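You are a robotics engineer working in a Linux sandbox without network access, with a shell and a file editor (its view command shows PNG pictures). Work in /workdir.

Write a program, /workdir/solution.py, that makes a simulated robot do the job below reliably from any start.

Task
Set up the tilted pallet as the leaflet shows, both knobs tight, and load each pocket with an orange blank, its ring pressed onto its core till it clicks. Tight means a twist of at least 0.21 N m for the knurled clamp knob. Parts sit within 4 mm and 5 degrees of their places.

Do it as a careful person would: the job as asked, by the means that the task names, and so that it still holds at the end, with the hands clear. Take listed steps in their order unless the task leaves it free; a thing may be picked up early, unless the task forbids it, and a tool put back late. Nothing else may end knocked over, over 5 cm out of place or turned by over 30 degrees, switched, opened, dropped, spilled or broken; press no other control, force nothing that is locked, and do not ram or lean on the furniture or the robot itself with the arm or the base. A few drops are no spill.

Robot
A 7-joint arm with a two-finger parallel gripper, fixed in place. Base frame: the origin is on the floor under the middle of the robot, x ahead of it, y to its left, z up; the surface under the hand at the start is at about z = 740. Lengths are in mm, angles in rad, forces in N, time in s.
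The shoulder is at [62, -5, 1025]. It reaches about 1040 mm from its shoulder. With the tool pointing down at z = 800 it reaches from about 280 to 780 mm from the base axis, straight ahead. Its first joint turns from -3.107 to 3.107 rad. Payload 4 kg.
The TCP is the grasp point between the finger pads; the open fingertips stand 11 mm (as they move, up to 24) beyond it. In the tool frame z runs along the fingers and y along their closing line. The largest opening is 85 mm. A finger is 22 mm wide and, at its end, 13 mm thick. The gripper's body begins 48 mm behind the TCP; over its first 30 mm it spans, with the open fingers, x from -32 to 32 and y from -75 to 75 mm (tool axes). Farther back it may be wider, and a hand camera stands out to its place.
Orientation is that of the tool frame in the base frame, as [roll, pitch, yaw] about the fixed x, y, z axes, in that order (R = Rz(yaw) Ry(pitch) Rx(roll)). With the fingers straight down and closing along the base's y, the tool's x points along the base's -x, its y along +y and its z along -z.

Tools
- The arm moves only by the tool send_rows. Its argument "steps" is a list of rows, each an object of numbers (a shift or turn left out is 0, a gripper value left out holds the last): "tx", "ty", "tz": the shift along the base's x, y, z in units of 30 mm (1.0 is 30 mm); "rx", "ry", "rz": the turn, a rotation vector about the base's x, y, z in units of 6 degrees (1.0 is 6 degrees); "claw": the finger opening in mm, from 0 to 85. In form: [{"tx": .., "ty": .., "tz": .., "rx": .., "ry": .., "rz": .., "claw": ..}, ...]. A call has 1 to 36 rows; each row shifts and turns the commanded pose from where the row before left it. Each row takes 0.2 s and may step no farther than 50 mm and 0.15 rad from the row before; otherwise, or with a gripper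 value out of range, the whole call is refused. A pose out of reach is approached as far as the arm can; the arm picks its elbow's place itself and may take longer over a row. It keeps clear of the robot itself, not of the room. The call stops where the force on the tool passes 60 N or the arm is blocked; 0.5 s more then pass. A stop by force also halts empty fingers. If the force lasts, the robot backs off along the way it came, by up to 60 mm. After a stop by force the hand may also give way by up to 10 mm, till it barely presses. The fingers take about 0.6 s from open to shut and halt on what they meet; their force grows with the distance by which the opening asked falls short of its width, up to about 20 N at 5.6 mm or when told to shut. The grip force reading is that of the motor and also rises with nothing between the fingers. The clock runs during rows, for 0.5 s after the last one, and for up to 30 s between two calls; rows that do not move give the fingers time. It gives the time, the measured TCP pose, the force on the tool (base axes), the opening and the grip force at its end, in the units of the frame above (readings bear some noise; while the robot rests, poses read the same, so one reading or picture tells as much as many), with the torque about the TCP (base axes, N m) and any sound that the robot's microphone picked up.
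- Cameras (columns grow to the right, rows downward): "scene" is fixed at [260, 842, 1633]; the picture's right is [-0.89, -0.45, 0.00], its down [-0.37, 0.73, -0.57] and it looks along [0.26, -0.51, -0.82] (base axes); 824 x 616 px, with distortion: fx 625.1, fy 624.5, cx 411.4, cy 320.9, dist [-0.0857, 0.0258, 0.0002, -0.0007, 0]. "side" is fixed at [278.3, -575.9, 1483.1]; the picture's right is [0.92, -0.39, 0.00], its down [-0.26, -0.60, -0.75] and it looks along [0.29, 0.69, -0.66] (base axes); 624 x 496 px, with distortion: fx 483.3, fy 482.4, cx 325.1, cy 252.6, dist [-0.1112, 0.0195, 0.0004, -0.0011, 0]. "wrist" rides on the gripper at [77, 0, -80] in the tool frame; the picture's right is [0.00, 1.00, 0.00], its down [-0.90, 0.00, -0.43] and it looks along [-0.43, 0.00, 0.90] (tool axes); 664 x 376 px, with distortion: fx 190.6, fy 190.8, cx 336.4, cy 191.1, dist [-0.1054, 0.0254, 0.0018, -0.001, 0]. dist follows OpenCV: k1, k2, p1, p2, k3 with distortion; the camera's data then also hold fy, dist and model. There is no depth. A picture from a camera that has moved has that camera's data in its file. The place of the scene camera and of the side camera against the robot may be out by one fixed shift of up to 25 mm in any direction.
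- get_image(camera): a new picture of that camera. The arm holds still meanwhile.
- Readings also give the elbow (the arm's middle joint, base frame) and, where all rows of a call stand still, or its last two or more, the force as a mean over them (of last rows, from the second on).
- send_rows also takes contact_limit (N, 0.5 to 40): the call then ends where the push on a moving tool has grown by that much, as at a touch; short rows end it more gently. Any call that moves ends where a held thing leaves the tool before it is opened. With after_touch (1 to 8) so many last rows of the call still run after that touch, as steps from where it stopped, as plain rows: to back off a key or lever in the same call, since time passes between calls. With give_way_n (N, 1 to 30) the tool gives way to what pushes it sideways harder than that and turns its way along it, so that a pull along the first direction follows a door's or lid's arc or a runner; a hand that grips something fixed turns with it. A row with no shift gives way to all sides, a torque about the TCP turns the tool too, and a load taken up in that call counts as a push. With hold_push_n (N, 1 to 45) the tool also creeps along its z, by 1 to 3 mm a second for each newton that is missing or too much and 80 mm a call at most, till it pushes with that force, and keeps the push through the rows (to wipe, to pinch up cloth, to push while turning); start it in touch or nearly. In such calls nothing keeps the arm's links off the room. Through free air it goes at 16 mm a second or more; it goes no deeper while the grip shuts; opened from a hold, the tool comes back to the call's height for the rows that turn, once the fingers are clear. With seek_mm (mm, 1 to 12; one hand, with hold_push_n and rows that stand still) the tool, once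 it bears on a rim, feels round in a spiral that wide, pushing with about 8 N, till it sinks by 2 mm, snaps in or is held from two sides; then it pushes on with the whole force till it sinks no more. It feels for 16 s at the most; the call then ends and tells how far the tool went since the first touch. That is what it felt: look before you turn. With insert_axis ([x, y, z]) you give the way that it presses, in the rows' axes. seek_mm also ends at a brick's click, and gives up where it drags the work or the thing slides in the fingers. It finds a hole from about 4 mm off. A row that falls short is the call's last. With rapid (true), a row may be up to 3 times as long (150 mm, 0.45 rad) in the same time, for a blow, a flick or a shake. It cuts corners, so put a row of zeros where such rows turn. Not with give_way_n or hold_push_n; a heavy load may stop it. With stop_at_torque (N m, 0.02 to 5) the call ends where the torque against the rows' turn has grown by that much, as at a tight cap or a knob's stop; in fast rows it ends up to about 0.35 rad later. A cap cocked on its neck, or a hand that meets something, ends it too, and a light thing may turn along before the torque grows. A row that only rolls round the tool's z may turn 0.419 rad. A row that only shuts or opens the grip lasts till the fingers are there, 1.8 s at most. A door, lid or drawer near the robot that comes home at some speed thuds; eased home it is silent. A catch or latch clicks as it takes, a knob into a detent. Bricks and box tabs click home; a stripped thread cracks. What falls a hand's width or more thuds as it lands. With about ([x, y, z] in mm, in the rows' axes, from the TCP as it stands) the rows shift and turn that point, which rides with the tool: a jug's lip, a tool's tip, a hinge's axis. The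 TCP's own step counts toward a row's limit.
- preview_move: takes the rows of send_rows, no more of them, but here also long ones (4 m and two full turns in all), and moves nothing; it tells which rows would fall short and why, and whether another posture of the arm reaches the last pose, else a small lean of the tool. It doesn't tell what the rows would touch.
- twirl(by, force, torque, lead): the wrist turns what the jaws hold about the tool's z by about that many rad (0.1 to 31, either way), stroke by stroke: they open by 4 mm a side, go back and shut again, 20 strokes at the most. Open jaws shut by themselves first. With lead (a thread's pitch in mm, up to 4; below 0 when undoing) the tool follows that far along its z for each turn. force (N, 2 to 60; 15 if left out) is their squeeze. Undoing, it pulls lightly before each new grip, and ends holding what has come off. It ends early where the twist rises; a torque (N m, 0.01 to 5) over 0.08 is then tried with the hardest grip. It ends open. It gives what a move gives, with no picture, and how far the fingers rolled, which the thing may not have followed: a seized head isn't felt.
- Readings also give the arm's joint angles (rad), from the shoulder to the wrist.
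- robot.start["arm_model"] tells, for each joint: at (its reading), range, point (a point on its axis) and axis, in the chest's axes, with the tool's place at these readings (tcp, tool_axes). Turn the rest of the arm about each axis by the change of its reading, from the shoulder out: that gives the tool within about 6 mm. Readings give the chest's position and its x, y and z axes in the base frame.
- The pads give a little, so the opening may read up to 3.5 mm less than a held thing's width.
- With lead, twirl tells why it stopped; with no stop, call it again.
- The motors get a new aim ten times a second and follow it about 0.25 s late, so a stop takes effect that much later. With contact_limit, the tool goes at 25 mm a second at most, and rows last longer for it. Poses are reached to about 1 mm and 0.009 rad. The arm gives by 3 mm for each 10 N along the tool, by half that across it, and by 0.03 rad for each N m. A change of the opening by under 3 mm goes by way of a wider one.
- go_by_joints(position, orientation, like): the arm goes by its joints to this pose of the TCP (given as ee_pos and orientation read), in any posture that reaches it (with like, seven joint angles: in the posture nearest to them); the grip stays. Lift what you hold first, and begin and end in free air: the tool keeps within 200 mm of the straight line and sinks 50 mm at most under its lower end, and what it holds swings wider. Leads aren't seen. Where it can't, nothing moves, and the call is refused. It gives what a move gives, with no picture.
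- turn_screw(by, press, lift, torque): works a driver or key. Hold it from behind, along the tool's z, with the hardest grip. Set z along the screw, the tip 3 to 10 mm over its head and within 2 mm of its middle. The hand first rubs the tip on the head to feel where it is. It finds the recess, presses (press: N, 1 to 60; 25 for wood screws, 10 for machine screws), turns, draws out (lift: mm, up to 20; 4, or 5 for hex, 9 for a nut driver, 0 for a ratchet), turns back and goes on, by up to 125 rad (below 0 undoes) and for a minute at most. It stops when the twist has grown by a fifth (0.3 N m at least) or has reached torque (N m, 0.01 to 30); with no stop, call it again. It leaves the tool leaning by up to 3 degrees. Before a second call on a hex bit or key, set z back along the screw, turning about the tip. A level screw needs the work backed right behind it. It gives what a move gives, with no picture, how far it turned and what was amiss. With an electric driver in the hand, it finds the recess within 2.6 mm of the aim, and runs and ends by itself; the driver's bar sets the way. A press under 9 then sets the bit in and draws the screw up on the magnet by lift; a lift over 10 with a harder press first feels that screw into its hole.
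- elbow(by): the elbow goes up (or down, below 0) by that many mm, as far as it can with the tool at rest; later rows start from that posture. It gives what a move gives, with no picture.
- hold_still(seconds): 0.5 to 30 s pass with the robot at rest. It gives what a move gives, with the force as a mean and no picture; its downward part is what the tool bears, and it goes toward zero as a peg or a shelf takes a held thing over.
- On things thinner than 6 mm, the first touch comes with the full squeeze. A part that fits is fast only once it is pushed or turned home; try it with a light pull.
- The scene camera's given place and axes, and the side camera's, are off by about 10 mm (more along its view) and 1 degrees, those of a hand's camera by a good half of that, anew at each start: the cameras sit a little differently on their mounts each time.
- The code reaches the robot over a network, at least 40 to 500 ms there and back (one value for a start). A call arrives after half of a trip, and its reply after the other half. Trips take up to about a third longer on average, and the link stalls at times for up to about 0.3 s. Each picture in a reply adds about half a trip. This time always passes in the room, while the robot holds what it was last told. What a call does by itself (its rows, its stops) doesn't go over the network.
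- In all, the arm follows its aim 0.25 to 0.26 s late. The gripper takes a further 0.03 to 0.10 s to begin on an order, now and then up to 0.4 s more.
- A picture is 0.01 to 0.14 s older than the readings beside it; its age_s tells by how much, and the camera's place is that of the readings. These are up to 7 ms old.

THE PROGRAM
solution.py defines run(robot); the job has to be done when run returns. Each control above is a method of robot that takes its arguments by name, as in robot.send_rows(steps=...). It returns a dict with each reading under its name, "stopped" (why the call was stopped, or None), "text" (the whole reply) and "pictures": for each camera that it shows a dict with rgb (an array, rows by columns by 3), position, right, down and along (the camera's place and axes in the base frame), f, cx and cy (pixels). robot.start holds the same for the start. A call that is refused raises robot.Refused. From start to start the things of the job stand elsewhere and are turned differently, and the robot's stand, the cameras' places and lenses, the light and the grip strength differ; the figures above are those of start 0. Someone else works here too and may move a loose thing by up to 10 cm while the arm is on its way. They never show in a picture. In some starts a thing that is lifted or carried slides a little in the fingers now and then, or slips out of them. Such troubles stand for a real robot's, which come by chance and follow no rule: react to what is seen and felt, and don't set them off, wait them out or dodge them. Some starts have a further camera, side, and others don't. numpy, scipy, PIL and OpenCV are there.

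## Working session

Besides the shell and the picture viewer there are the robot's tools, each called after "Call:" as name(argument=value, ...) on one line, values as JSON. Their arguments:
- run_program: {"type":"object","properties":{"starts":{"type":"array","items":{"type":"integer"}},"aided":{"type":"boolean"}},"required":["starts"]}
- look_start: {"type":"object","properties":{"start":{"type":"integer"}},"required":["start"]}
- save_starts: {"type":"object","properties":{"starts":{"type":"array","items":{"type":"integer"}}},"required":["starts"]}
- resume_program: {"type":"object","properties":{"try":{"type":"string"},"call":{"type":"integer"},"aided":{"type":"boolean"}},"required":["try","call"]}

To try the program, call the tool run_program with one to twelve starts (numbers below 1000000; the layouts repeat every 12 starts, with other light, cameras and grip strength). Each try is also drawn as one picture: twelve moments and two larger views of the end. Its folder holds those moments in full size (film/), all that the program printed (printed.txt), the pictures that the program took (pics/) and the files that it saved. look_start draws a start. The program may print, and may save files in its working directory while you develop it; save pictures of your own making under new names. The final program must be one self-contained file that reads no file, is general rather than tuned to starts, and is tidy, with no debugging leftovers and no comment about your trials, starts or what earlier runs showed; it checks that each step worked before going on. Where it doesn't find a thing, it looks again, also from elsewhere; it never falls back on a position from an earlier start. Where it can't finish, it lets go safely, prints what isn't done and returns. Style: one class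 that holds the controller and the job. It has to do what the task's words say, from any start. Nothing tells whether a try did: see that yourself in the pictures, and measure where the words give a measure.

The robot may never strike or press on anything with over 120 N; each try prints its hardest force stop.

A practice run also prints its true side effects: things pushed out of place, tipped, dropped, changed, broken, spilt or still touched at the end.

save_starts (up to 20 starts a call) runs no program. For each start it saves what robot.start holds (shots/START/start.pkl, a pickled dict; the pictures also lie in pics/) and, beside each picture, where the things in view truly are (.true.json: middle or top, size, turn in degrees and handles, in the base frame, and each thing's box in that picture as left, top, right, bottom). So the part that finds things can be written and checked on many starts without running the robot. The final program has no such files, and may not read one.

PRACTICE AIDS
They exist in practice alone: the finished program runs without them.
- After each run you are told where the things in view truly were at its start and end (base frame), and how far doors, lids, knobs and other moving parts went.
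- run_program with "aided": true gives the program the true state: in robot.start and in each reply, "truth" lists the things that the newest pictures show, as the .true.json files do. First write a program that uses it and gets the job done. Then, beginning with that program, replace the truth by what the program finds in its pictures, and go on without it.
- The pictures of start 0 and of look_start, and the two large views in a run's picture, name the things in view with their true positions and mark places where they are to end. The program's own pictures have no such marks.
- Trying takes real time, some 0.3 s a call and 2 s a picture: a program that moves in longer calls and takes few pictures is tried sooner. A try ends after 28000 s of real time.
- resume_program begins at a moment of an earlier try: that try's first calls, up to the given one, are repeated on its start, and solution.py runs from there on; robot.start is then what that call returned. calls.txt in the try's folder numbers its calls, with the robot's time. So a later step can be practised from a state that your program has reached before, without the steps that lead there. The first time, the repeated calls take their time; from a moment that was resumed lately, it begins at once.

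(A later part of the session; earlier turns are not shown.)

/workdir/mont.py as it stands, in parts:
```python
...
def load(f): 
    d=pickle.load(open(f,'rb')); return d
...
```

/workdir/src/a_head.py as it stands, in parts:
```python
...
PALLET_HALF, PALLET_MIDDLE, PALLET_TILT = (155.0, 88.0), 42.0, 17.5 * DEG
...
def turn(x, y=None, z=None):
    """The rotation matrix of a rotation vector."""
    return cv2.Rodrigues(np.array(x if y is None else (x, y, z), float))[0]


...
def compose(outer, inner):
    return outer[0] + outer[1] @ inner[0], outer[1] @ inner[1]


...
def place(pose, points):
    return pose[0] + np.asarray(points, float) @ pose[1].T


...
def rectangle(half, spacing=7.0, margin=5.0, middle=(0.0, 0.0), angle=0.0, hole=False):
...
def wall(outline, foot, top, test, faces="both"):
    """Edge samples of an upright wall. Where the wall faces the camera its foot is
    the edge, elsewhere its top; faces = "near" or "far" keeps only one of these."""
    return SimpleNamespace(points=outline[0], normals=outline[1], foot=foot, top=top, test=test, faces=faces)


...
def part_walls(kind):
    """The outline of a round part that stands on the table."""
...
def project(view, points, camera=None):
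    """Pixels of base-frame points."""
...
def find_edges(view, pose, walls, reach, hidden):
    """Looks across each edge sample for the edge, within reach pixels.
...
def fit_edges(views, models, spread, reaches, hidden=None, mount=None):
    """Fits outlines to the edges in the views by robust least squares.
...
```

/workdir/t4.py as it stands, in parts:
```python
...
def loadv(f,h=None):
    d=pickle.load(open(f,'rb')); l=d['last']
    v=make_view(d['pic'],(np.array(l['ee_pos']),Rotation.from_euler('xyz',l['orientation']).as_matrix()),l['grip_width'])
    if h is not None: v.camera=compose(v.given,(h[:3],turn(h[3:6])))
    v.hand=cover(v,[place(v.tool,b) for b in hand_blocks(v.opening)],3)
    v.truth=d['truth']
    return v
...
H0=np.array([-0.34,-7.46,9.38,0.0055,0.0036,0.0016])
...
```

View /workdir/start0/pics/000_scene.png

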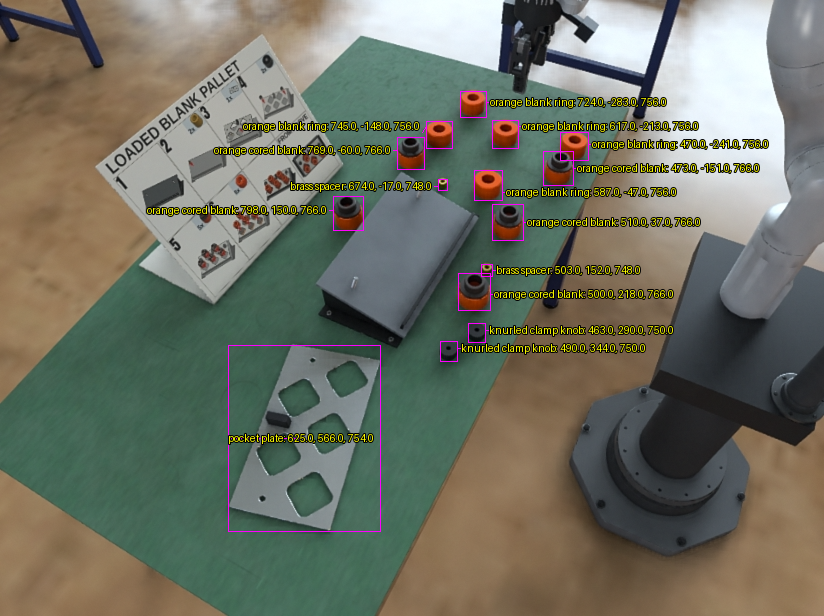

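View /workdir/v/m.png

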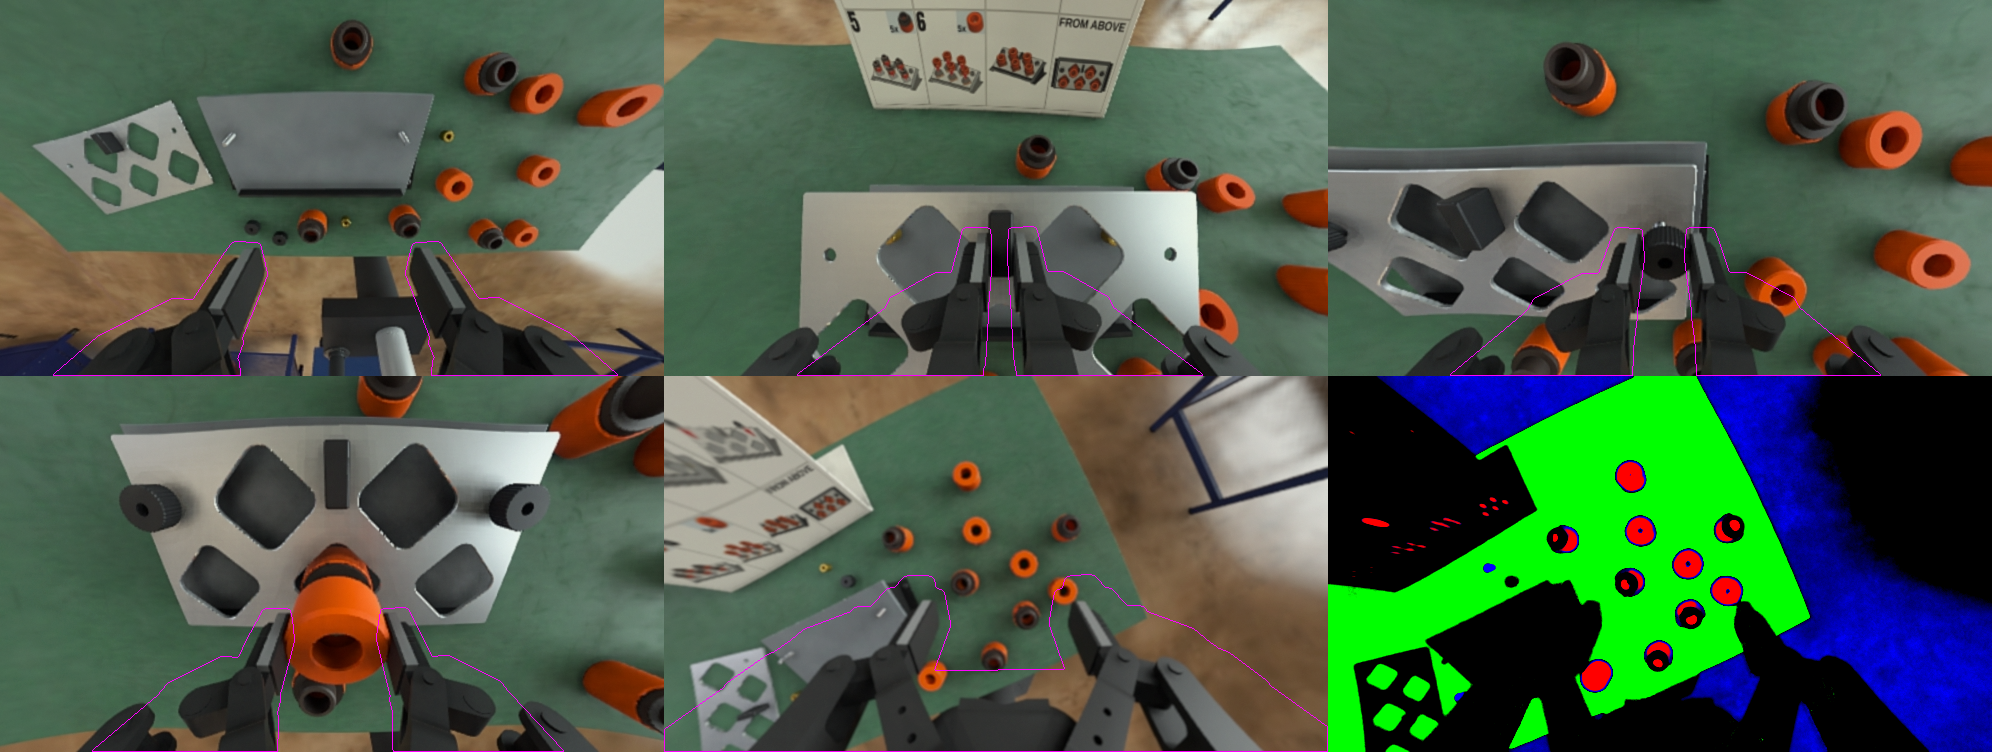

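```bash
cd /workdir && cat mont.py crop.py && ls shots/0 shots/0/pics runs/008_start12 && python3 -c "
import json,pickle
d=pickle.load(open('runs/008_start12/s0.pkl','rb'))
print(d['truth']); print(d['last']); print({k:v for k,v in d['pic'].items() if k!='rgb'})
s=pickle.load(open('shots/0/start.pkl','rb')); print(s.keys()); print(s['arm_model'])
print(open('shots/0/pics/000_scene.true.json').read()[:3000])
"
```

```text
import sys,pickle,cv2,numpy as np
def load(f): 
    d=pickle.load(open(f,'rb')); return d
def mont(ims,cols,out,scale=1):
    ims=[cv2.resize(i,None,fx=scale,fy=scale,interpolation=cv2.INTER_CUBIC if scale>1 else cv2.INTER_AREA) for i in ims]
    h=max(i.shape[0] for i in ims); w=max(i.shape[1] for i in ims)
    ims=[cv2.copyMakeBorder(i,0,h-i.shape[0],0,w-i.shape[1],cv2.BORDER_CONSTANT) for i in ims]
    while len(ims)%cols: ims.append(ims[0]*0)
    cv2.imwrite(out,np.vstack([np.hstack(ims[i:i+cols]) for i in range(0,len(ims),cols)]))
if __name__=='__main__':
    out,cols,scale=sys.argv[1],int(sys.argv[2]),float(sys.argv[3])
    ims=[]
    for f in sys.argv[4:]:
        im=np.ascontiguousarray(load(f)['pic']['rgb'][:,:,::-1]) if f.endswith('pkl') else cv2.imread(f)
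        cv2.putText(im,f.split('/')[-1][:-4],(3,12),0,0.4,(0,255,255),1); ims.append(im)
    mont(ims,cols,out,scale)
import sys,pickle,cv2,numpy as np
from mont import mont,load
def crop(f,x,y,r,size=400):
    im=np.ascontiguousarray(load(f)['pic']['rgb'][:,:,::-1]) if f.endswith('pkl') else cv2.imread(f)
    im=cv2.copyMakeBorder(im,r,r,r,r,cv2.BORDER_CONSTANT)
    c=im[y:y+2*r,x:x+2*r]
    c=cv2.resize(c,(size,size),interpolation=cv2.INTER_CUBIC)
    cv2.putText(c,f"{f.split('/')[-1][:-4]} {x},{y} r{r}",(3,12),0,0.45,(0,255,255),1)
    return c
if __name__=='__main__':
    out,cols=sys.argv[1],int(sys.argv[2]); ims=[]
    for a in sys.argv[3:]:
        f,x,y,r=a.split(','); ims.append(crop(f,int(x),int(y),int(r)))
    mont(ims,cols,out)
runs/008_start12:
calls.txt
film
film.png
pics
printed.txt
s0.pkl
s1.pkl
s2.pkl
solution.py

shots/0:
pics
start.pkl

shots/0/pics:
000_scene.json
000_scene.png
000_scene.true.json
000_side.json
000_side.png
000_side.true.json
000_wrist.json
000_wrist.png
000_wrist.true.json
[{'name': 'pocket plate', 'centre': [625.0, 566.0, 754.0], 'size': [290.0, 156.0, 28.0], 'yaw': -75.0, 'tilt': 0, 'foot_top_z': [740.0, 768.0]}, {'name': 'brass spacer', 'centre': [503.0, 152.0, 748.0], 'size': [18.0, 18.0, 16.0], 'yaw': 5.0, 'tilt': 0, 'foot_top_z': [740.0, 756.0]}, {'name': 'brass spacer', 'centre': [674.0, -17.0, 748.0], 'size': [18.0, 18.0, 16.0], 'yaw': 161.0, 'tilt': 0, 'foot_top_z': [740.0, 756.0]}, {'name': 'orange cored blank', 'centre': [500.0, 218.0, 766.0], 'size': [55.0, 55.0, 52.0], 'yaw': 179.0, 'tilt': 0, 'foot_top_z': [740.0, 792.0]}, {'name': 'orange cored blank', 'centre': [769.0, -60.0, 766.0], 'size': [55.0, 55.0, 52.0], 'yaw': 77.0, 'tilt': 0, 'foot_top_z': [740.0, 792.0]}, {'name': 'orange cored blank', 'centre': [473.0, -151.0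, 766.0], 'size': [55.0, 55.0, 52.0], 'yaw': 56.0, 'tilt': 0, 'foot_top_z': [740.0, 792.0]}, {'name': 'orange cored blank', 'centre': [510.0, 37.0, 766.0], 'size': [55.0, 55.0, 52.0], 'yaw': -170.0, 'tilt': 0, 'foot_top_z': [740.0, 792.0]}, {'name': 'orange cored blank', 'centre': [798.0, 150.0, 766.0], 'size': [55.0, 55.0, 52.0], 'yaw': -177.0, 'tilt': 0, 'foot_top_z': [740.0, 792.0]}, {'name': 'knurled clamp knob', 'centre': [490.0, 344.0, 750.0], 'size': [30.0, 30.0, 20.0], 'yaw': 133.0, 'tilt': 0, 'foot_top_z': [740.0, 760.0]}, {'name': 'knurled clamp knob', 'centre': [463.0, 290.0, 750.0], 'size': [30.0, 30.0, 20.0], 'yaw': 7.0, 'tilt': 0, 'foot_top_z': [740.0, 760.0]}, {'name': 'orange blank ring', 'centre': [745.0, -148.0, 756.0], 'size': [55.0, 55.0, 32.0], 'yaw': -125.0, 'tilt': 0, 'foot_top_z': [740.0, 772.0]}, {'name': 'orange blank ring', 'centre': [587.0, -47.0, 756.0], 'size': [55.0, 55.0, 32.0], 'yaw': -71.0, 'tilt': 0, 'foot_top_z': [740.0, 772.0]}, {'name': 'orange blank ring', 'centre': [724.0, -283.0, 756.0], 'size': [55.0, 55.0, 32.0], 'yaw': 33.0, 'tilt': 0, 'foot_top_z': [740.0, 772.0]}, {'name': 'orange blank ring', 'centre': [617.0, -213.0, 756.0], 'size': [55.0, 55.0, 32.0], 'yaw': 158.0, 'tilt': 0, 'foot_top_z': [740.0, 772.0]}, {'name': 'orange blank ring', 'centre': [470.0, -241.0, 756.0], 'size': [55.0, 55.0, 32.0], 'yaw': 7.0, 'tilt': 0, 'foot_top_z': [740.0, 772.0]}]
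{'stopped': None, 'text': "time: 10.9\nee_pos: [566.6, 185.0, 1060.3]\norientation: [3.136, -0.44, 0.354]\nwrist_force: [0.5, -0.9, 0.0]\ntorque: [-0.01, -0.03, 0.03]\ngrip_width: 85.3\ngripper_force: 0.1\njoint angles: [0.321, 0.258, -0.035, 1.607, 0.017, 0.836, -0.009]\nelbow: [163.8, 27.6, 1431.1]\njoints allow a turn about the tool's z of: [3.84, -3.84]\nchest position: [-0.0, -0.1, 1024.7]\nchest axes: [[1.0, 0.0, 0.0], [0.0, 1.0, 0.0], [0.0, 0.0, 1.0]]", 'time': 10.9, 'ee_pos': [566.6, 185.0, 1060.3], 'orientation': [3.136, -0.44, 0.354], 'wrist_force': [0.5, -0.9, 0.0], 'torque': [-0.01, -0.03, 0.03], 'grip_width': 85.3, 'gripper_force': 0.1, 'joint angles': [0.321, 0.258, -0.035, 1.607, 0.017, 0.836, -0.009], 'elbow': [163.8, 27.6, 1431.1], "joints allow a turn about the tool's z of": [3.84, -3.84], 'chest position': [-0.0, -0.1, 1024.7], 'chest axes': [[1.0, 0.0, 0.0], [0.0, 1.0, 0.0], [0.0, 0.0, 1.0]], 'truth': [{'name': 'pocket plate', 'centre': [625.0, 566.0, 754.0], 'size': [290.0, 156.0, 28.0], 'yaw': -75.0, 'tilt': 0, 'foot_top_z': [740.0, 768.0]}, {'name': 'brass spacer', 'centre': [503.0, 152.0, 748.0], 'size': [18.0, 18.0, 16.0], 'yaw': 5.0, 'tilt': 0, 'foot_top_z': [740.0, 756.0]}, {'name': 'brass spacer', 'centre': [674.0, -17.0, 748.0], 'size': [18.0, 18.0, 16.0], 'yaw': 161.0, 'tilt': 0, 'foot_top_z': [740.0, 756.0]}, {'name': 'orange cored blank', 'centre': [500.0, 218.0, 766.0], 'size': [55.0, 55.0, 52.0], 'yaw': 179.0, 'tilt': 0, 'foot_top_z': [740.0, 792.0]}, {'name': 'orange cored blank', 'centre': [769.0, -60.0, 766.0], 'size': [55.0, 55.0, 52.0], 'yaw': 77.0, 'tilt': 0, 'foot_top_z': [740.0, 792.0]}, {'name': 'orange cored blank', 'centre': [473.0, -151.0, 766.0], 'size': [55.0, 55.0, 52.0], 'yaw': 56.0, 'tilt': 0, 'foot_top_z': [740.0, 792.0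]}, {'name': 'orange cored blank', 'centre': [510.0, 37.0, 766.0], 'size': [55.0, 55.0, 52.0], 'yaw': -170.0, 'tilt': 0, 'foot_top_z': [740.0, 792.0]}, {'name': 'orange cored blank', 'centre': [798.0, 150.0, 766.0], 'size': [55.0, 55.0, 52.0], 'yaw': -177.0, 'tilt': 0, 'foot_top_z': [740.0, 792.0]}, {'name': 'knurled clamp knob', 'centre': [490.0, 344.0, 750.0], 'size': [30.0, 30.0, 20.0], 'yaw': 133.0, 'tilt': 0, 'foot_top_z': [740.0, 760.0]}, {'name': 'knurled clamp knob', 'centre': [463.0, 290.0, 750.0], 'size': [30.0, 30.0, 20.0], 'yaw': 7.0, 'tilt': 0, 'foot_top_z': [740.0, 760.0]}, {'name': 'orange blank ring', 'centre': [745.0, -148.0, 756.0], 'size': [55.0, 55.0, 32.0], 'yaw': -125.0, 'tilt': 0, 'foot_top_z': [740.0, 772.0]}, {'name': 'orange blank ring', 'centre': [587.0, -47.0, 756.0], 'size': [55.0, 55.0, 32.0], 'yaw': -71.0, 'tilt': 0, 'foot_top_z': [740.0, 772.0]}, {'name': 'orange blank ring', 'centre': [724.0, -283.0, 756.0], 'size': [55.0, 55.0, 32.0], 'yaw': 33.0, 'tilt': 0, 'foot_top_z': [740.0, 772.0]}, {'name': 'orange blank ring', 'centre': [617.0, -213.0, 756.0], 'size': [55.0, 55.0, 32.0], 'yaw': 158.0, 'tilt': 0, 'foot_top_z': [740.0, 772.0]}, {'name': 'orange blank ring', 'centre': [470.0, -241.0, 756.0], 'size': [55.0, 55.0, 32.0], 'yaw': 7.0, 'tilt': 0, 'foot_top_z': [740.0, 772.0]}]}
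{'position': array([ 601. ,  197.7, 1164.5]), 'right': array([ 0.3443, -0.9388,  0.0044]), 'down': array([-0.9388, -0.3442,  0.0054]), 'along': array([-0.0035, -0.006 , -1.    ]), 'f': 190.6, 'cx': 336.4, 'cy': 191.1, 'fy': 190.8, 'dist': array([-0.1054,  0.0254,  0.0018, -0.001 ,  0.    ]), 'model': 'radial', 'age_s': 0.049}
dict_keys(['stopped', 'text', 'time', 'ee_pos', 'orientation', 'wrist_force', 'torque', 'grip_width', 'gripper_force', 'joint angles', 'elbow', 'chest position', 'chest axes', 'pictures', 'arm_model'])
{'at': [0.3276, 0.50929, 0.7772, 1.41058, -0.35692, 1.36415, -2.68414], 'range': [[-3.05433, 3.05433], [-2.19911, 2.19911], [-3.05433, 3.05433], [0.03491, 2.53073], [-3.05433, 3.05433], [-2.04204, 2.04204], [-3.05433, 3.05433]], 'point': [[60.0, 0.0, -128.4], [61.7, -5.1, 0.0], [160.9, 21.9, 183.7], [260.2, 60.4, 365.2], [445.5, -24.2, 320.5], [538.6, -69.9, 299.0], [538.9, -69.8, 131.5]], 'axis': [[0.0, 0.0, 1.0], [-0.3218, 0.9468, 0.0], [-0.4616, -0.1569, -0.8731], [0.3503, 0.872, -0.3419], [-0.8782, 0.4327, 0.2038], [0.442, 0.897, 0.0001], [-0.0013, 0.0005, 1.0]], 'slides': [False, False, False, False, False, False, False], 'tcp': [539.1, -69.8, -10.5], 'tool_axes': [[-1.0, 0.0004, -0.0013], [0.0004, 1.0, -0.0005], [0.0013, -0.0005, -1.0]]}
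{"time_s": 0.0, "things": [{"name": "pocket plate", "centre": [625.0, 566.0, 754.0], "size": [290.0, 156.0, 28.0], "yaw": -75.0, "tilt": 0, "foot_top_z": [740.0, 768.0], "box": [228, 345, 380, 531]}, {"name": "brass spacer", "centre": [503.0, 152.0, 748.0], "size": [18.0, 18.0, 16.0], "yaw": 5.0, "tilt": 0, "foot_top_z": [740.0, 756.0], "box": [481, 264, 492, 276]}, {"name": "brass spacer", "centre": [674.0, -17.0, 748.0], "size": [18.0, 18.0, 16.0], "yaw": 161.0, "tilt": 0, "foot_top_z": [740.0, 756.0], "box": [438, 179, 447, 190]}, {"name": "orange cored blank", "centre": [500.0, 218.0, 766.0], "size": [55.0, 55.0, 52.0], "yaw": 179.0, "tilt": 0, "foot_top_z": [740.0, 792.0], "box": [458, 273, 490, 310]}, {"name": "orange cored blank", "centre": [769.0, -60.0, 766.0], "size": [55.0, 55.0, 52.0], "yaw": 77.0, "tilt": 0, "foot_top_z": [740.0, 792.0], "box": [397, 137, 424, 169]}, {"name": "orange cored blank", "centre": [473.0, -151.0, 766.0], "size": [55.0, 55.0, 52.0], "yaw": 56.0, "tilt": 0, "foot_top_z": [740.0, 792.0], "box": [543, 151, 573, 185]}, {"name": "orange cored blank", "centre": [510.0, 37.0, 766.0], "size": [55.0, 55.0, 52.0], "yaw": -170.0, "tilt": 0, "foot_top_z": [740.0, 792.0], "box": [492, 204, 523, 240]}, {"name": "orange cored blank", "centre": [798.0, 150.0, 766.0], "size": [55.0, 55.0, 52.0], "yaw": -177.0, "tilt": 0, "foot_top_z": [740.0, 792.0], "box": [333, 196, 363, 230]}, {"name": "knurled clamp knob", "centre": [490.0, 344.0, 750.0], "size": [30.0, 30.0, 20.0], "yaw": 133.0, "tilt": 0, "foot_top_z": [740.0, 760.0], "box": [440, 341, 457, 361]}, {"name": "knurled clamp knob", "centre": [463.0, 290.0, 750.0], "size": [30.0, 30.0, 20.0], "yaw": 7.0, "tilt": 0, "foot_top_z": [740.0, 760.0], "box": [468, 323, 485, 342]}, {"name": "orange blank ring",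 "centre": [745.0, -148.0, 756.0], "size": [55.0, 55.0, 32.0], "yaw": -125.0, "tilt": 0, "foot_top_z": [740.0, 772.0], "box": [426, 121, 452, 148]}, {"name": "orange blank ring", "centre": [587.0, -47.0, 756.0], "size": [55.0, 55.0, 32.0], "yaw": -71.0, "tilt": 0, "foot_top_z": [740.0, 772.0], "box": [474, 170, 502, 200]}, {"name": "orange blank ring", "centre": [724.0, -283.0, 756.0], "size": [55.0, 55.0, 32.0], "yaw": 33.0, "tilt": 0, "foot_top_z": [740.0, 772.0], "box": [460, 91, 486, 117]}, {"name": "orange blank ring", "centre": [617.0, -213.0, 756.0], "size": [55.0, 55.0, 32.0], "yaw": 158.0, "tilt": 0, "foot_top_z": [740.0, 772.0], "box": [492, 120, 518, 148]}, {"name": "orange blank ring", "centre": [470.0, -241.0, 756.0], "size": [55.0, 55.0, 32.0], "yaw": 7.0, "tilt": 0, "foot_top_z": [740.0, 772.0], "box": [560, 132, 588, 160]}]}
```

```bash
cd /workdir && python3 -c "
import json,pickle,numpy as np
for s in list(range(12))+list(range(101,113)):
    d=pickle.load(open(f'shots/{s}/start.pkl','rb'))
    t=json.load(open(f'shots/{s}/pics/000_scene.true.json'))['things']
    print(s,d['chest position'],d['chest axes'][0],d['arm_model']['point'][0],d['ee_pos'],set(x['foot_top_z'][0] for x in t),len(set((x['name'],tuple(x['size'])) for x in t)),t[0]['size'],list(d['pictures']))
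"; nproc
```

```text
0 [-0.1, -0.1, 1024.8] [1.0, -0.0002, 0.0] [60.0, 0.0, -128.4] [539.1, -70.0, 1014.2] {740.0} 5 [290.0, 156.0, 28.0] ['scene', 'wrist', 'side']
1 [-0.2, -0.1, 1024.9] [1.0, 0.0004, 0.0] [60.0, 0.0, -128.4] [458.3, 38.8, 1090.2] {740.0} 5 [290.0, 156.0, 28.0] ['scene', 'wrist', 'side']
2 [0.1, -0.0, 1024.9] [1.0, 0.0, 0.0] [60.0, 0.0, -128.4] [321.0, 329.1, 1004.3] {740.0} 5 [290.0, 156.0, 28.0] ['scene', 'wrist', 'side']
3 [0.1, 0.0, 1024.7] [1.0, 0.0004, 0.0] [60.0, 0.0, -128.4] [539.3, -67.8, 1010.4] {740.0} 5 [290.0, 156.0, 28.0] ['scene', 'wrist', 'side']
4 [-0.1, -0.1, 1024.9] [1.0, 0.0004, 0.0] [60.0, 0.0, -128.4] [538.3, 74.5, 1014.0] {740.0} 5 [290.0, 156.0, 28.0] ['scene', 'wrist', 'side']
5 [-0.0, -0.0, 1024.7] [1.0, 0.0004, 0.0] [60.0, 0.0, -128.4] [449.8, 94.8, 1036.2] {740.0} 5 [290.0, 156.0, 28.0] ['scene', 'wrist', 'side']
6 [-0.1, -0.1, 1024.8] [1.0, 0.0, 0.0] [60.0, 0.0, -128.4] [428.7, 162.9, 1049.0] {740.0} 5 [290.0, 156.0, 28.0] ['scene', 'wrist', 'side']
7 [0.0, 0.1, 1024.7] [1.0, 0.0, 0.0] [60.0, 0.0, -128.4] [422.5, 181.6, 1009.1] {740.0} 5 [290.0, 156.0, 28.0] ['scene', 'wrist', 'side']
8 [0.0, 0.1, 1024.8] [1.0, -0.0002, 0.0] [60.0, 0.0, -128.4] [497.7, -107.9, 1014.0] {740.0} 6 [290.0, 156.0, 28.0] ['scene', 'wrist', 'side']
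9 [-0.2, -0.1, 1024.7] [1.0, 0.0004, 0.0] [60.0, 0.0, -128.4] [537.5, -81.8, 1021.8] {740.0} 5 [290.0, 156.0, 28.0] ['scene', 'wrist', 'side']
10 [-0.1, 0.2, 1024.8] [1.0, 0.0004, 0.0] [60.0, 0.0, -128.4] [93.2, 364.6, 1098.4] {740.0} 5 [290.0, 156.0, 28.0] ['scene', 'wrist', 'side']
11 [-0.1, 0.1, 1024.7] [1.0, 0.0, 0.0] [60.0, 0.0, -128.4] [163.2, 405.9, 1104.7] {740.0} 5 [290.0, 156.0, 28.0] ['scene', 'wrist', 'side']
101 [-0.0, -0.0, 1024.8] [1.0, 0.0004, 0.0] [60.0, 0.0, -128.4] [156.3, 432.4, 1058.1] {740.0} 5 [290.0, 156.0, 28.0] ['scene', 'wrist', 'side']
102 [-0.2, -0.1, 1024.7] [1.0, 0.0, 0.0] [60.0, 0.0, -128.4] [359.8, 273.6, 1070.8] {740.0} 5 [290.0, 156.0, 28.0] ['scene', 'wrist', 'side']
103 [-0.0, -0.1, 1024.9] [1.0, 0.0, 0.0] [60.0, 0.0, -128.4] [176.7, 431.3, 1043.4] {740.0} 5 [290.0, 156.0, 28.0] ['scene', 'wrist', 'side']
104 [0.2, 0.1, 1024.7] [1.0, -0.0002, 0.0] [60.0, 0.0, -128.4] [489.0, -236.9, 1036.8] {740.0} 6 [290.0, 156.0, 28.0] ['scene', 'wrist', 'side']
105 [-0.1, -0.0, 1024.8] [1.0, 0.0004, 0.0] [60.0, 0.0, -128.4] [243.6, 389.9, 1010.2] {740.0} 5 [290.0, 156.0, 28.0] ['scene', 'wrist', 'side']
106 [-0.0, -0.1, 1024.7] [1.0, 0.0004, 0.0] [60.0, 0.0, -128.4] [375.4, 265.5, 1021.8] {740.0} 5 [290.0, 156.0, 28.0] ['scene', 'wrist', 'side']
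107 [0.1, 0.2, 1024.7] [1.0, 0.0004, 0.0] [60.0, 0.0, -128.4] [119.7, 444.0, 1053.5] {740.0} 5 [290.0, 156.0, 28.0] ['scene', 'wrist', 'side']
108 [0.0, -0.0, 1024.8] [1.0, -0.0002, 0.0] [60.0, 0.0, -128.4] [462.0, -143.3, 1096.2] {740.0} 5 [290.0, 156.0, 28.0] ['scene', 'wrist', 'side']
109 [0.1, 0.0, 1024.7] [1.0, 0.0004, 0.0] [60.0, 0.0, -128.4] [358.9, 287.5, 1075.3] {740.0} 5 [290.0, 156.0, 28.0] ['scene', 'wrist', 'side']
110 [-0.0, 0.2, 1024.8] [1.0, -0.0002, 0.0] [60.0, 0.0, -128.4] [477.6, -87.6, 1078.9] {740.0} 5 [290.0, 156.0, 28.0] ['scene', 'wrist', 'side']
111 [-0.0, -0.1, 1024.8] [1.0, 0.0004, 0.0] [60.0, 0.0, -128.4] [520.1, 245.6, 1000.6] {740.0} 6 [290.0, 156.0, 28.0] ['scene', 'wrist', 'side']
112 [0.0, 0.0, 1024.9] [1.0, 0.0004, 0.0] [60.0, 0.0, -128.4] [304.6, 344.5, 1074.3] {740.0} 5 [290.0, 156.0, 28.0] ['scene', 'wrist', 'side']
2
```

```bash
cd /workdir && python3 -c "
import json,pickle,numpy as np
for s in (8,104,111):
    t=json.load(open(f'shots/{s}/pics/000_scene.true.json'))['things']
    print(s,sorted(set((x['name'],tuple(x['size'])) for x in t)))
"
```

```text
8 [('brass spacer', (18.0, 18.0, 16.0)), ('knurled clamp knob', (30.0, 30.0, 20.0)), ('leaflet', (420.0, 193.0, 265.0)), ('orange blank ring', (55.0, 55.0, 32.0)), ('orange cored blank', (55.0, 55.0, 52.0)), ('pocket plate', (290.0, 156.0, 28.0))]
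104 [('brass spacer', (18.0, 18.0, 16.0)), ('knurled clamp knob', (30.0, 30.0, 20.0)), ('leaflet', (420.0, 193.0, 265.0)), ('orange blank ring', (55.0, 55.0, 32.0)), ('orange cored blank', (55.0, 55.0, 52.0)), ('pocket plate', (290.0, 156.0, 28.0))]
111 [('brass spacer', (18.0, 18.0, 16.0)), ('knurled clamp knob', (30.0, 30.0, 20.0)), ('leaflet', (420.0, 193.0, 265.0)), ('orange blank ring', (55.0, 55.0, 32.0)), ('orange cored blank', (55.0, 55.0, 52.0)), ('pocket plate', (290.0, 156.0, 28.0))]
```

```bash
cd /workdir && grep -n -i -E "rail|pallet" vis.py t2.py t3.py | head -30; python3 mont.py v/m.png 3 1 runs/003_start0/a{0,2,4,6,8,10,11,12,14}.pkl
```

```text
(no output)
```

View /workdir/v/m.png

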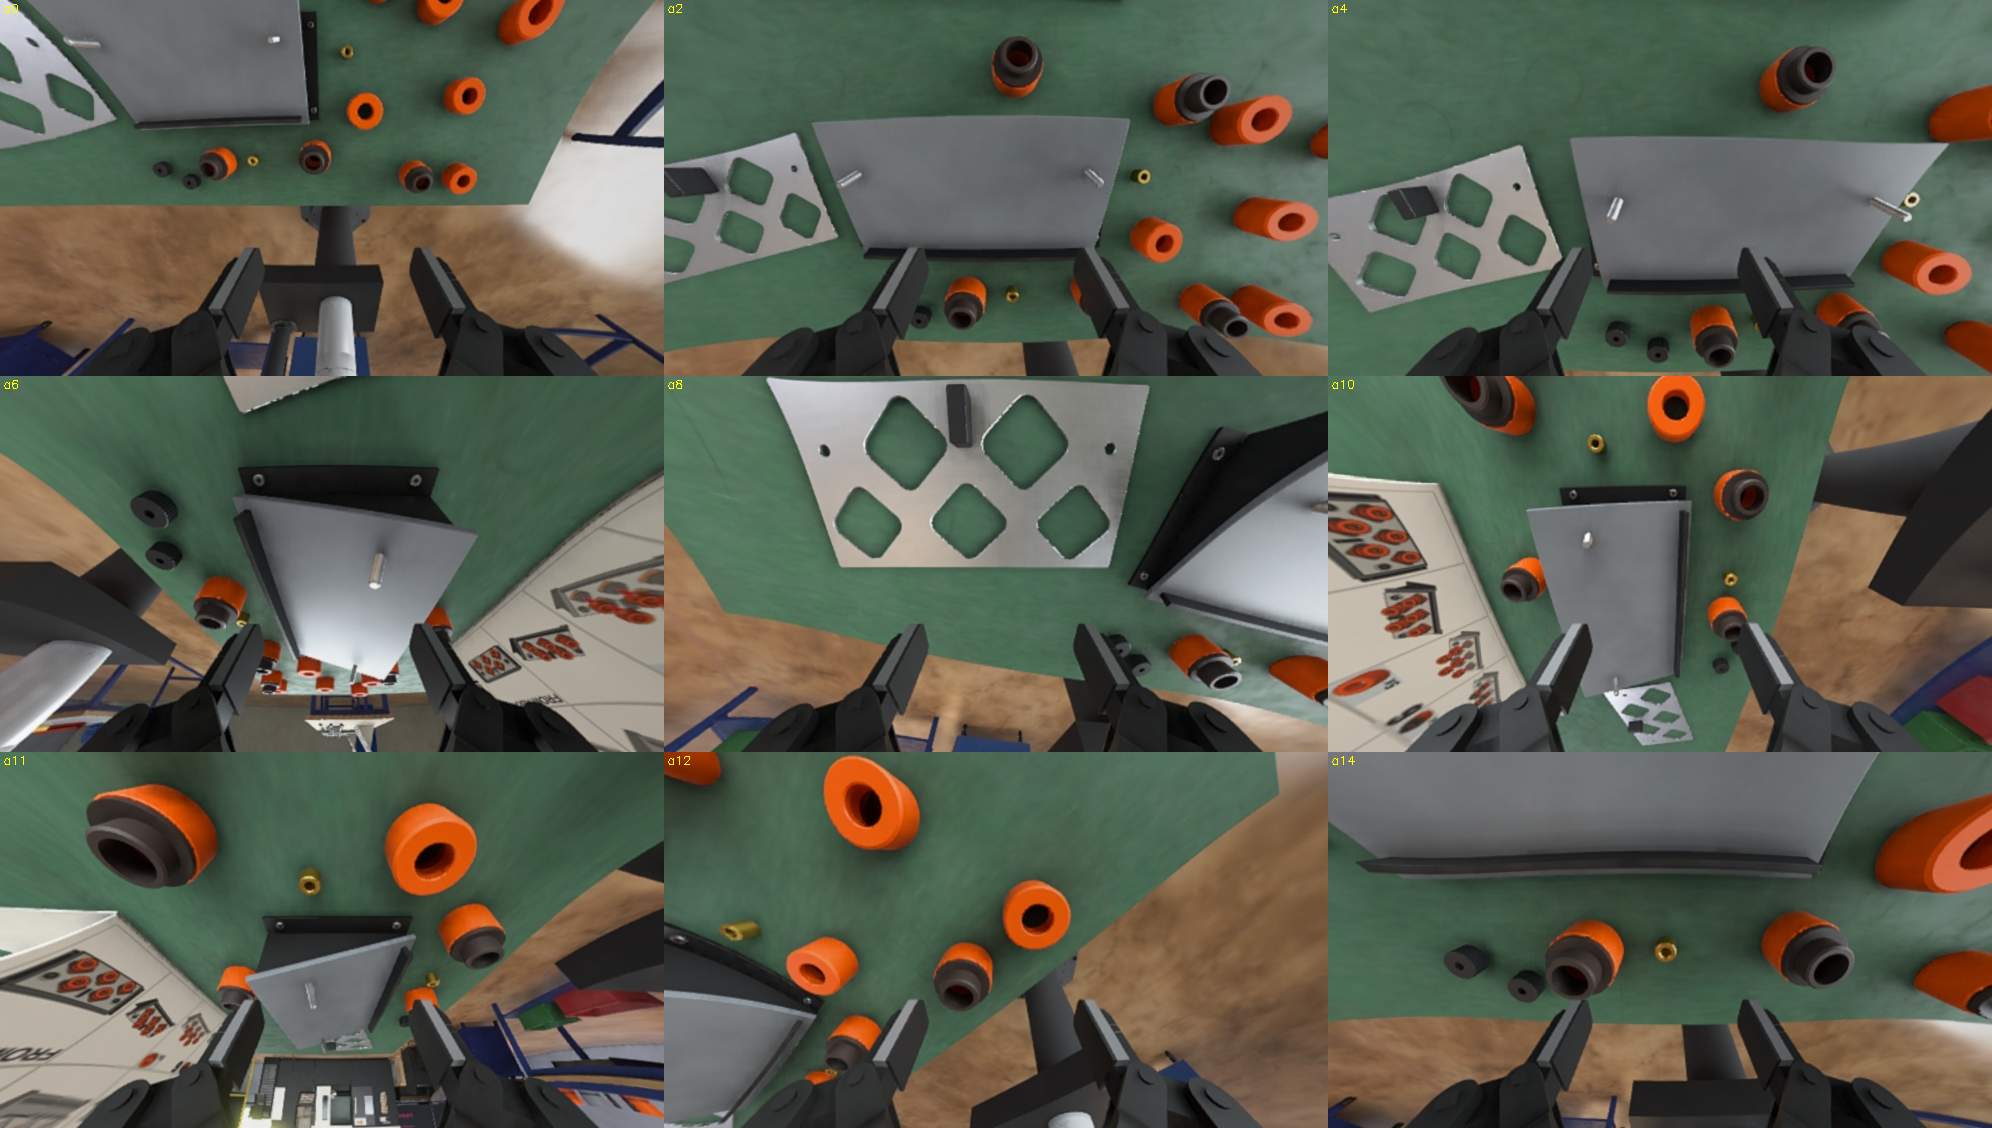

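```bash
cd /workdir && cat > t5.py <<'EOF'
from t4 import *
import t4
OP=np.array([649.9,198.92,781.85])
def line(a,b,n,k):
    return np.linspace(a,b,k),np.tile(n,(k,1)).astype(float)
V=[loadv(f'runs/003_start0/a{i}.pkl',H0) for i in range(15)]
def pal(v): return OP+v[6:9],turn(0,0,-1.5713+v[9])@turn(0.3053+v[10],v[11],0)
mount=lambda v:(H0[:3]+v[:3],turn(H0[3:]+v[3:6]))
p,n=rectangle(PALLET_HALF); k=n[:,1]>-0.5
slab=[wall((p[k],n[k]),-6.5,-1.0,'slab')]
low=[wall((p[~k],n[~k]),-6.5,-1.0,'slab','near')]
old=edge_passes
def ep(test,inner,outer):
    if test=='dark': return outer.mean(-1)/(inner.mean(-1)+1)>1.6
    return old(test,inner,outer)
t4.edge_passes=ep
rail=[wall(line((-140,-78),(140,-78),(0,1),36),0,14,'dark')]
rings=[t['centre'][:2] for t in V[1].truth if t['name'] in('orange blank ring',)]
cores=[t['centre'][:2] for t in V[1].truth if t['name'] in('orange cored blank',)]
models=[(pal,slab+low),(lambda v:compose(pal(v),(np.array([0,v[13],0]),np.eye(3))),rail)]
sp=[5]*3+[.01]*3+[5]*3+[.02]*3+[5,5]
for kind,L in (('ring',rings),('core',cores)):
  for c in L:
    i=len(sp); sp+=[3,3]
    models.append((lambda v,c=c,i=i:(np.array([c[0]+v[i],c[1]+v[i+1],740+v[12]]),np.eye(3)),part_walls(kind)))
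t=time.time()
f=fit_edges(V,models,sp,(4,3,2),mount=mount)
np.set_printoptions(precision=3,suppress=True,linewidth=150)
print(time.time()-t,f.values,f.error,f.share,f.count)
# residual per group
def resid(V,pose,walls):
    out=[]
    for v in V:
        pts,px,nr,_=find_edges(v,pose,walls,2,v.hand)
        if len(pts)>5:
            r=((px-project(v,place(pose,pts)))*nr).sum(1); out.append(round(float(np.median(r)),2))
        else: out.append(None)
    return out
P=pal(f.values)
for name,kk in (('+x',n[:,0]>.5),('-x',n[:,0]<-.5),('+y',n[:,1]>.5),('-y',n[:,1]<-.5)):
    print(name,resid(V,P,[wall((p[kk],n[kk]),-6.5,-1.0,'slab')]))
print('rail',resid(V,models[1][0](f.values),rail))
for m in (2,3,7,8):
    for w in models[m][1]: print(m,w.faces,resid(V,models[m][0](f.values),[w]))
EOF
python3 t5.py
```

```text
3.091708183288574 [ 0.379  0.296 -0.481  0.001 -0.002 -0.001  0.063  0.188  0.222 -0.     0.    -0.    -0.558  5.999  0.294 -0.215  0.835 -0.866  1.29  -0.396  0.039
 -0.396  0.729 -0.916  0.115 -0.333  0.108 -0.619  0.681 -1.029  0.019 -1.125  0.05  -0.596] [0.088 0.134 0.183 0.    0.    0.    0.09  0.078 0.209 0.001 0.001 0.001 0.205 0.111 0.164 0.212 0.126 0.132 0.284 0.278 0.178 0.172 0.208 0.214
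 0.116 0.114 0.152 0.151 0.215 0.233 0.124 0.135 0.141 0.136] 0.6705157813702848 3484
+x [-0.24, -0.17, 0.02, 0.24, 0.15, -0.02, None, None, None, None, 0.36, -0.33, -0.1, None, 0.55]
-x [0.05, 0.3, 0.02, 0.38, 0.33, 0.07, 0.06, 0.1, -0.18, None, -0.45, -0.32, -0.14, -0.06, None]
+y [None, 0.17, 0.3, -0.63, -0.08, 0.23, 0.11, 0.04, None, None, 0.04, 0.01, None, None, None]
-y [-0.06, 0.11, 0.5, None, None, 1.97, None, 0.23, 1.93, None, -0.12, 1.27, -0.28, -0.05, -0.06]
rail [0.19, 0.13, 0.02, -0.05, -0.26, -0.06, -0.01, -0.19, 0.16, None, 0.18, 0.21, -0.12, None, -0.19]
2 both [-0.14, -0.35, -0.25, -0.49, None, -0.22, None, None, None, None, None, None, -0.12, None, None]
3 both [-0.33, -0.16, -0.26, -0.12, -0.18, -0.18, None, None, None, None, -0.26, -0.44, -0.35, None, -0.44]
7 near [-0.35, -0.08, -0.2, None, -0.37, -0.21, -0.4, -0.42, -0.45, None, 0.14, -0.03, None, -0.55, -0.26]
7 far [0.05, -0.64, -0.54, None, -0.22, -0.59, -1.0, 0.45, 0.51, None, -0.22, None, None, -0.19, -0.48]
7 far [0.32, 0.26, 0.08, None, 0.09, 0.3, 0.04, -0.48, -0.01, None, 0.29, None, None, 0.42, 0.23]
8 near [None, -0.24, -0.6, -0.34, -1.07, -0.41, None, None, None, None, -0.52, -0.65, None, None, None]
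8 far [None, -0.28, -0.28, -0.24, None, 0.49, None, None, None, None, -0.4, -0.02, None, None, None]
8 far [None, 0.11, 0.39, 0.48, None, None, None, None, None, None, 0.19, 0.62, None, None, None]
```

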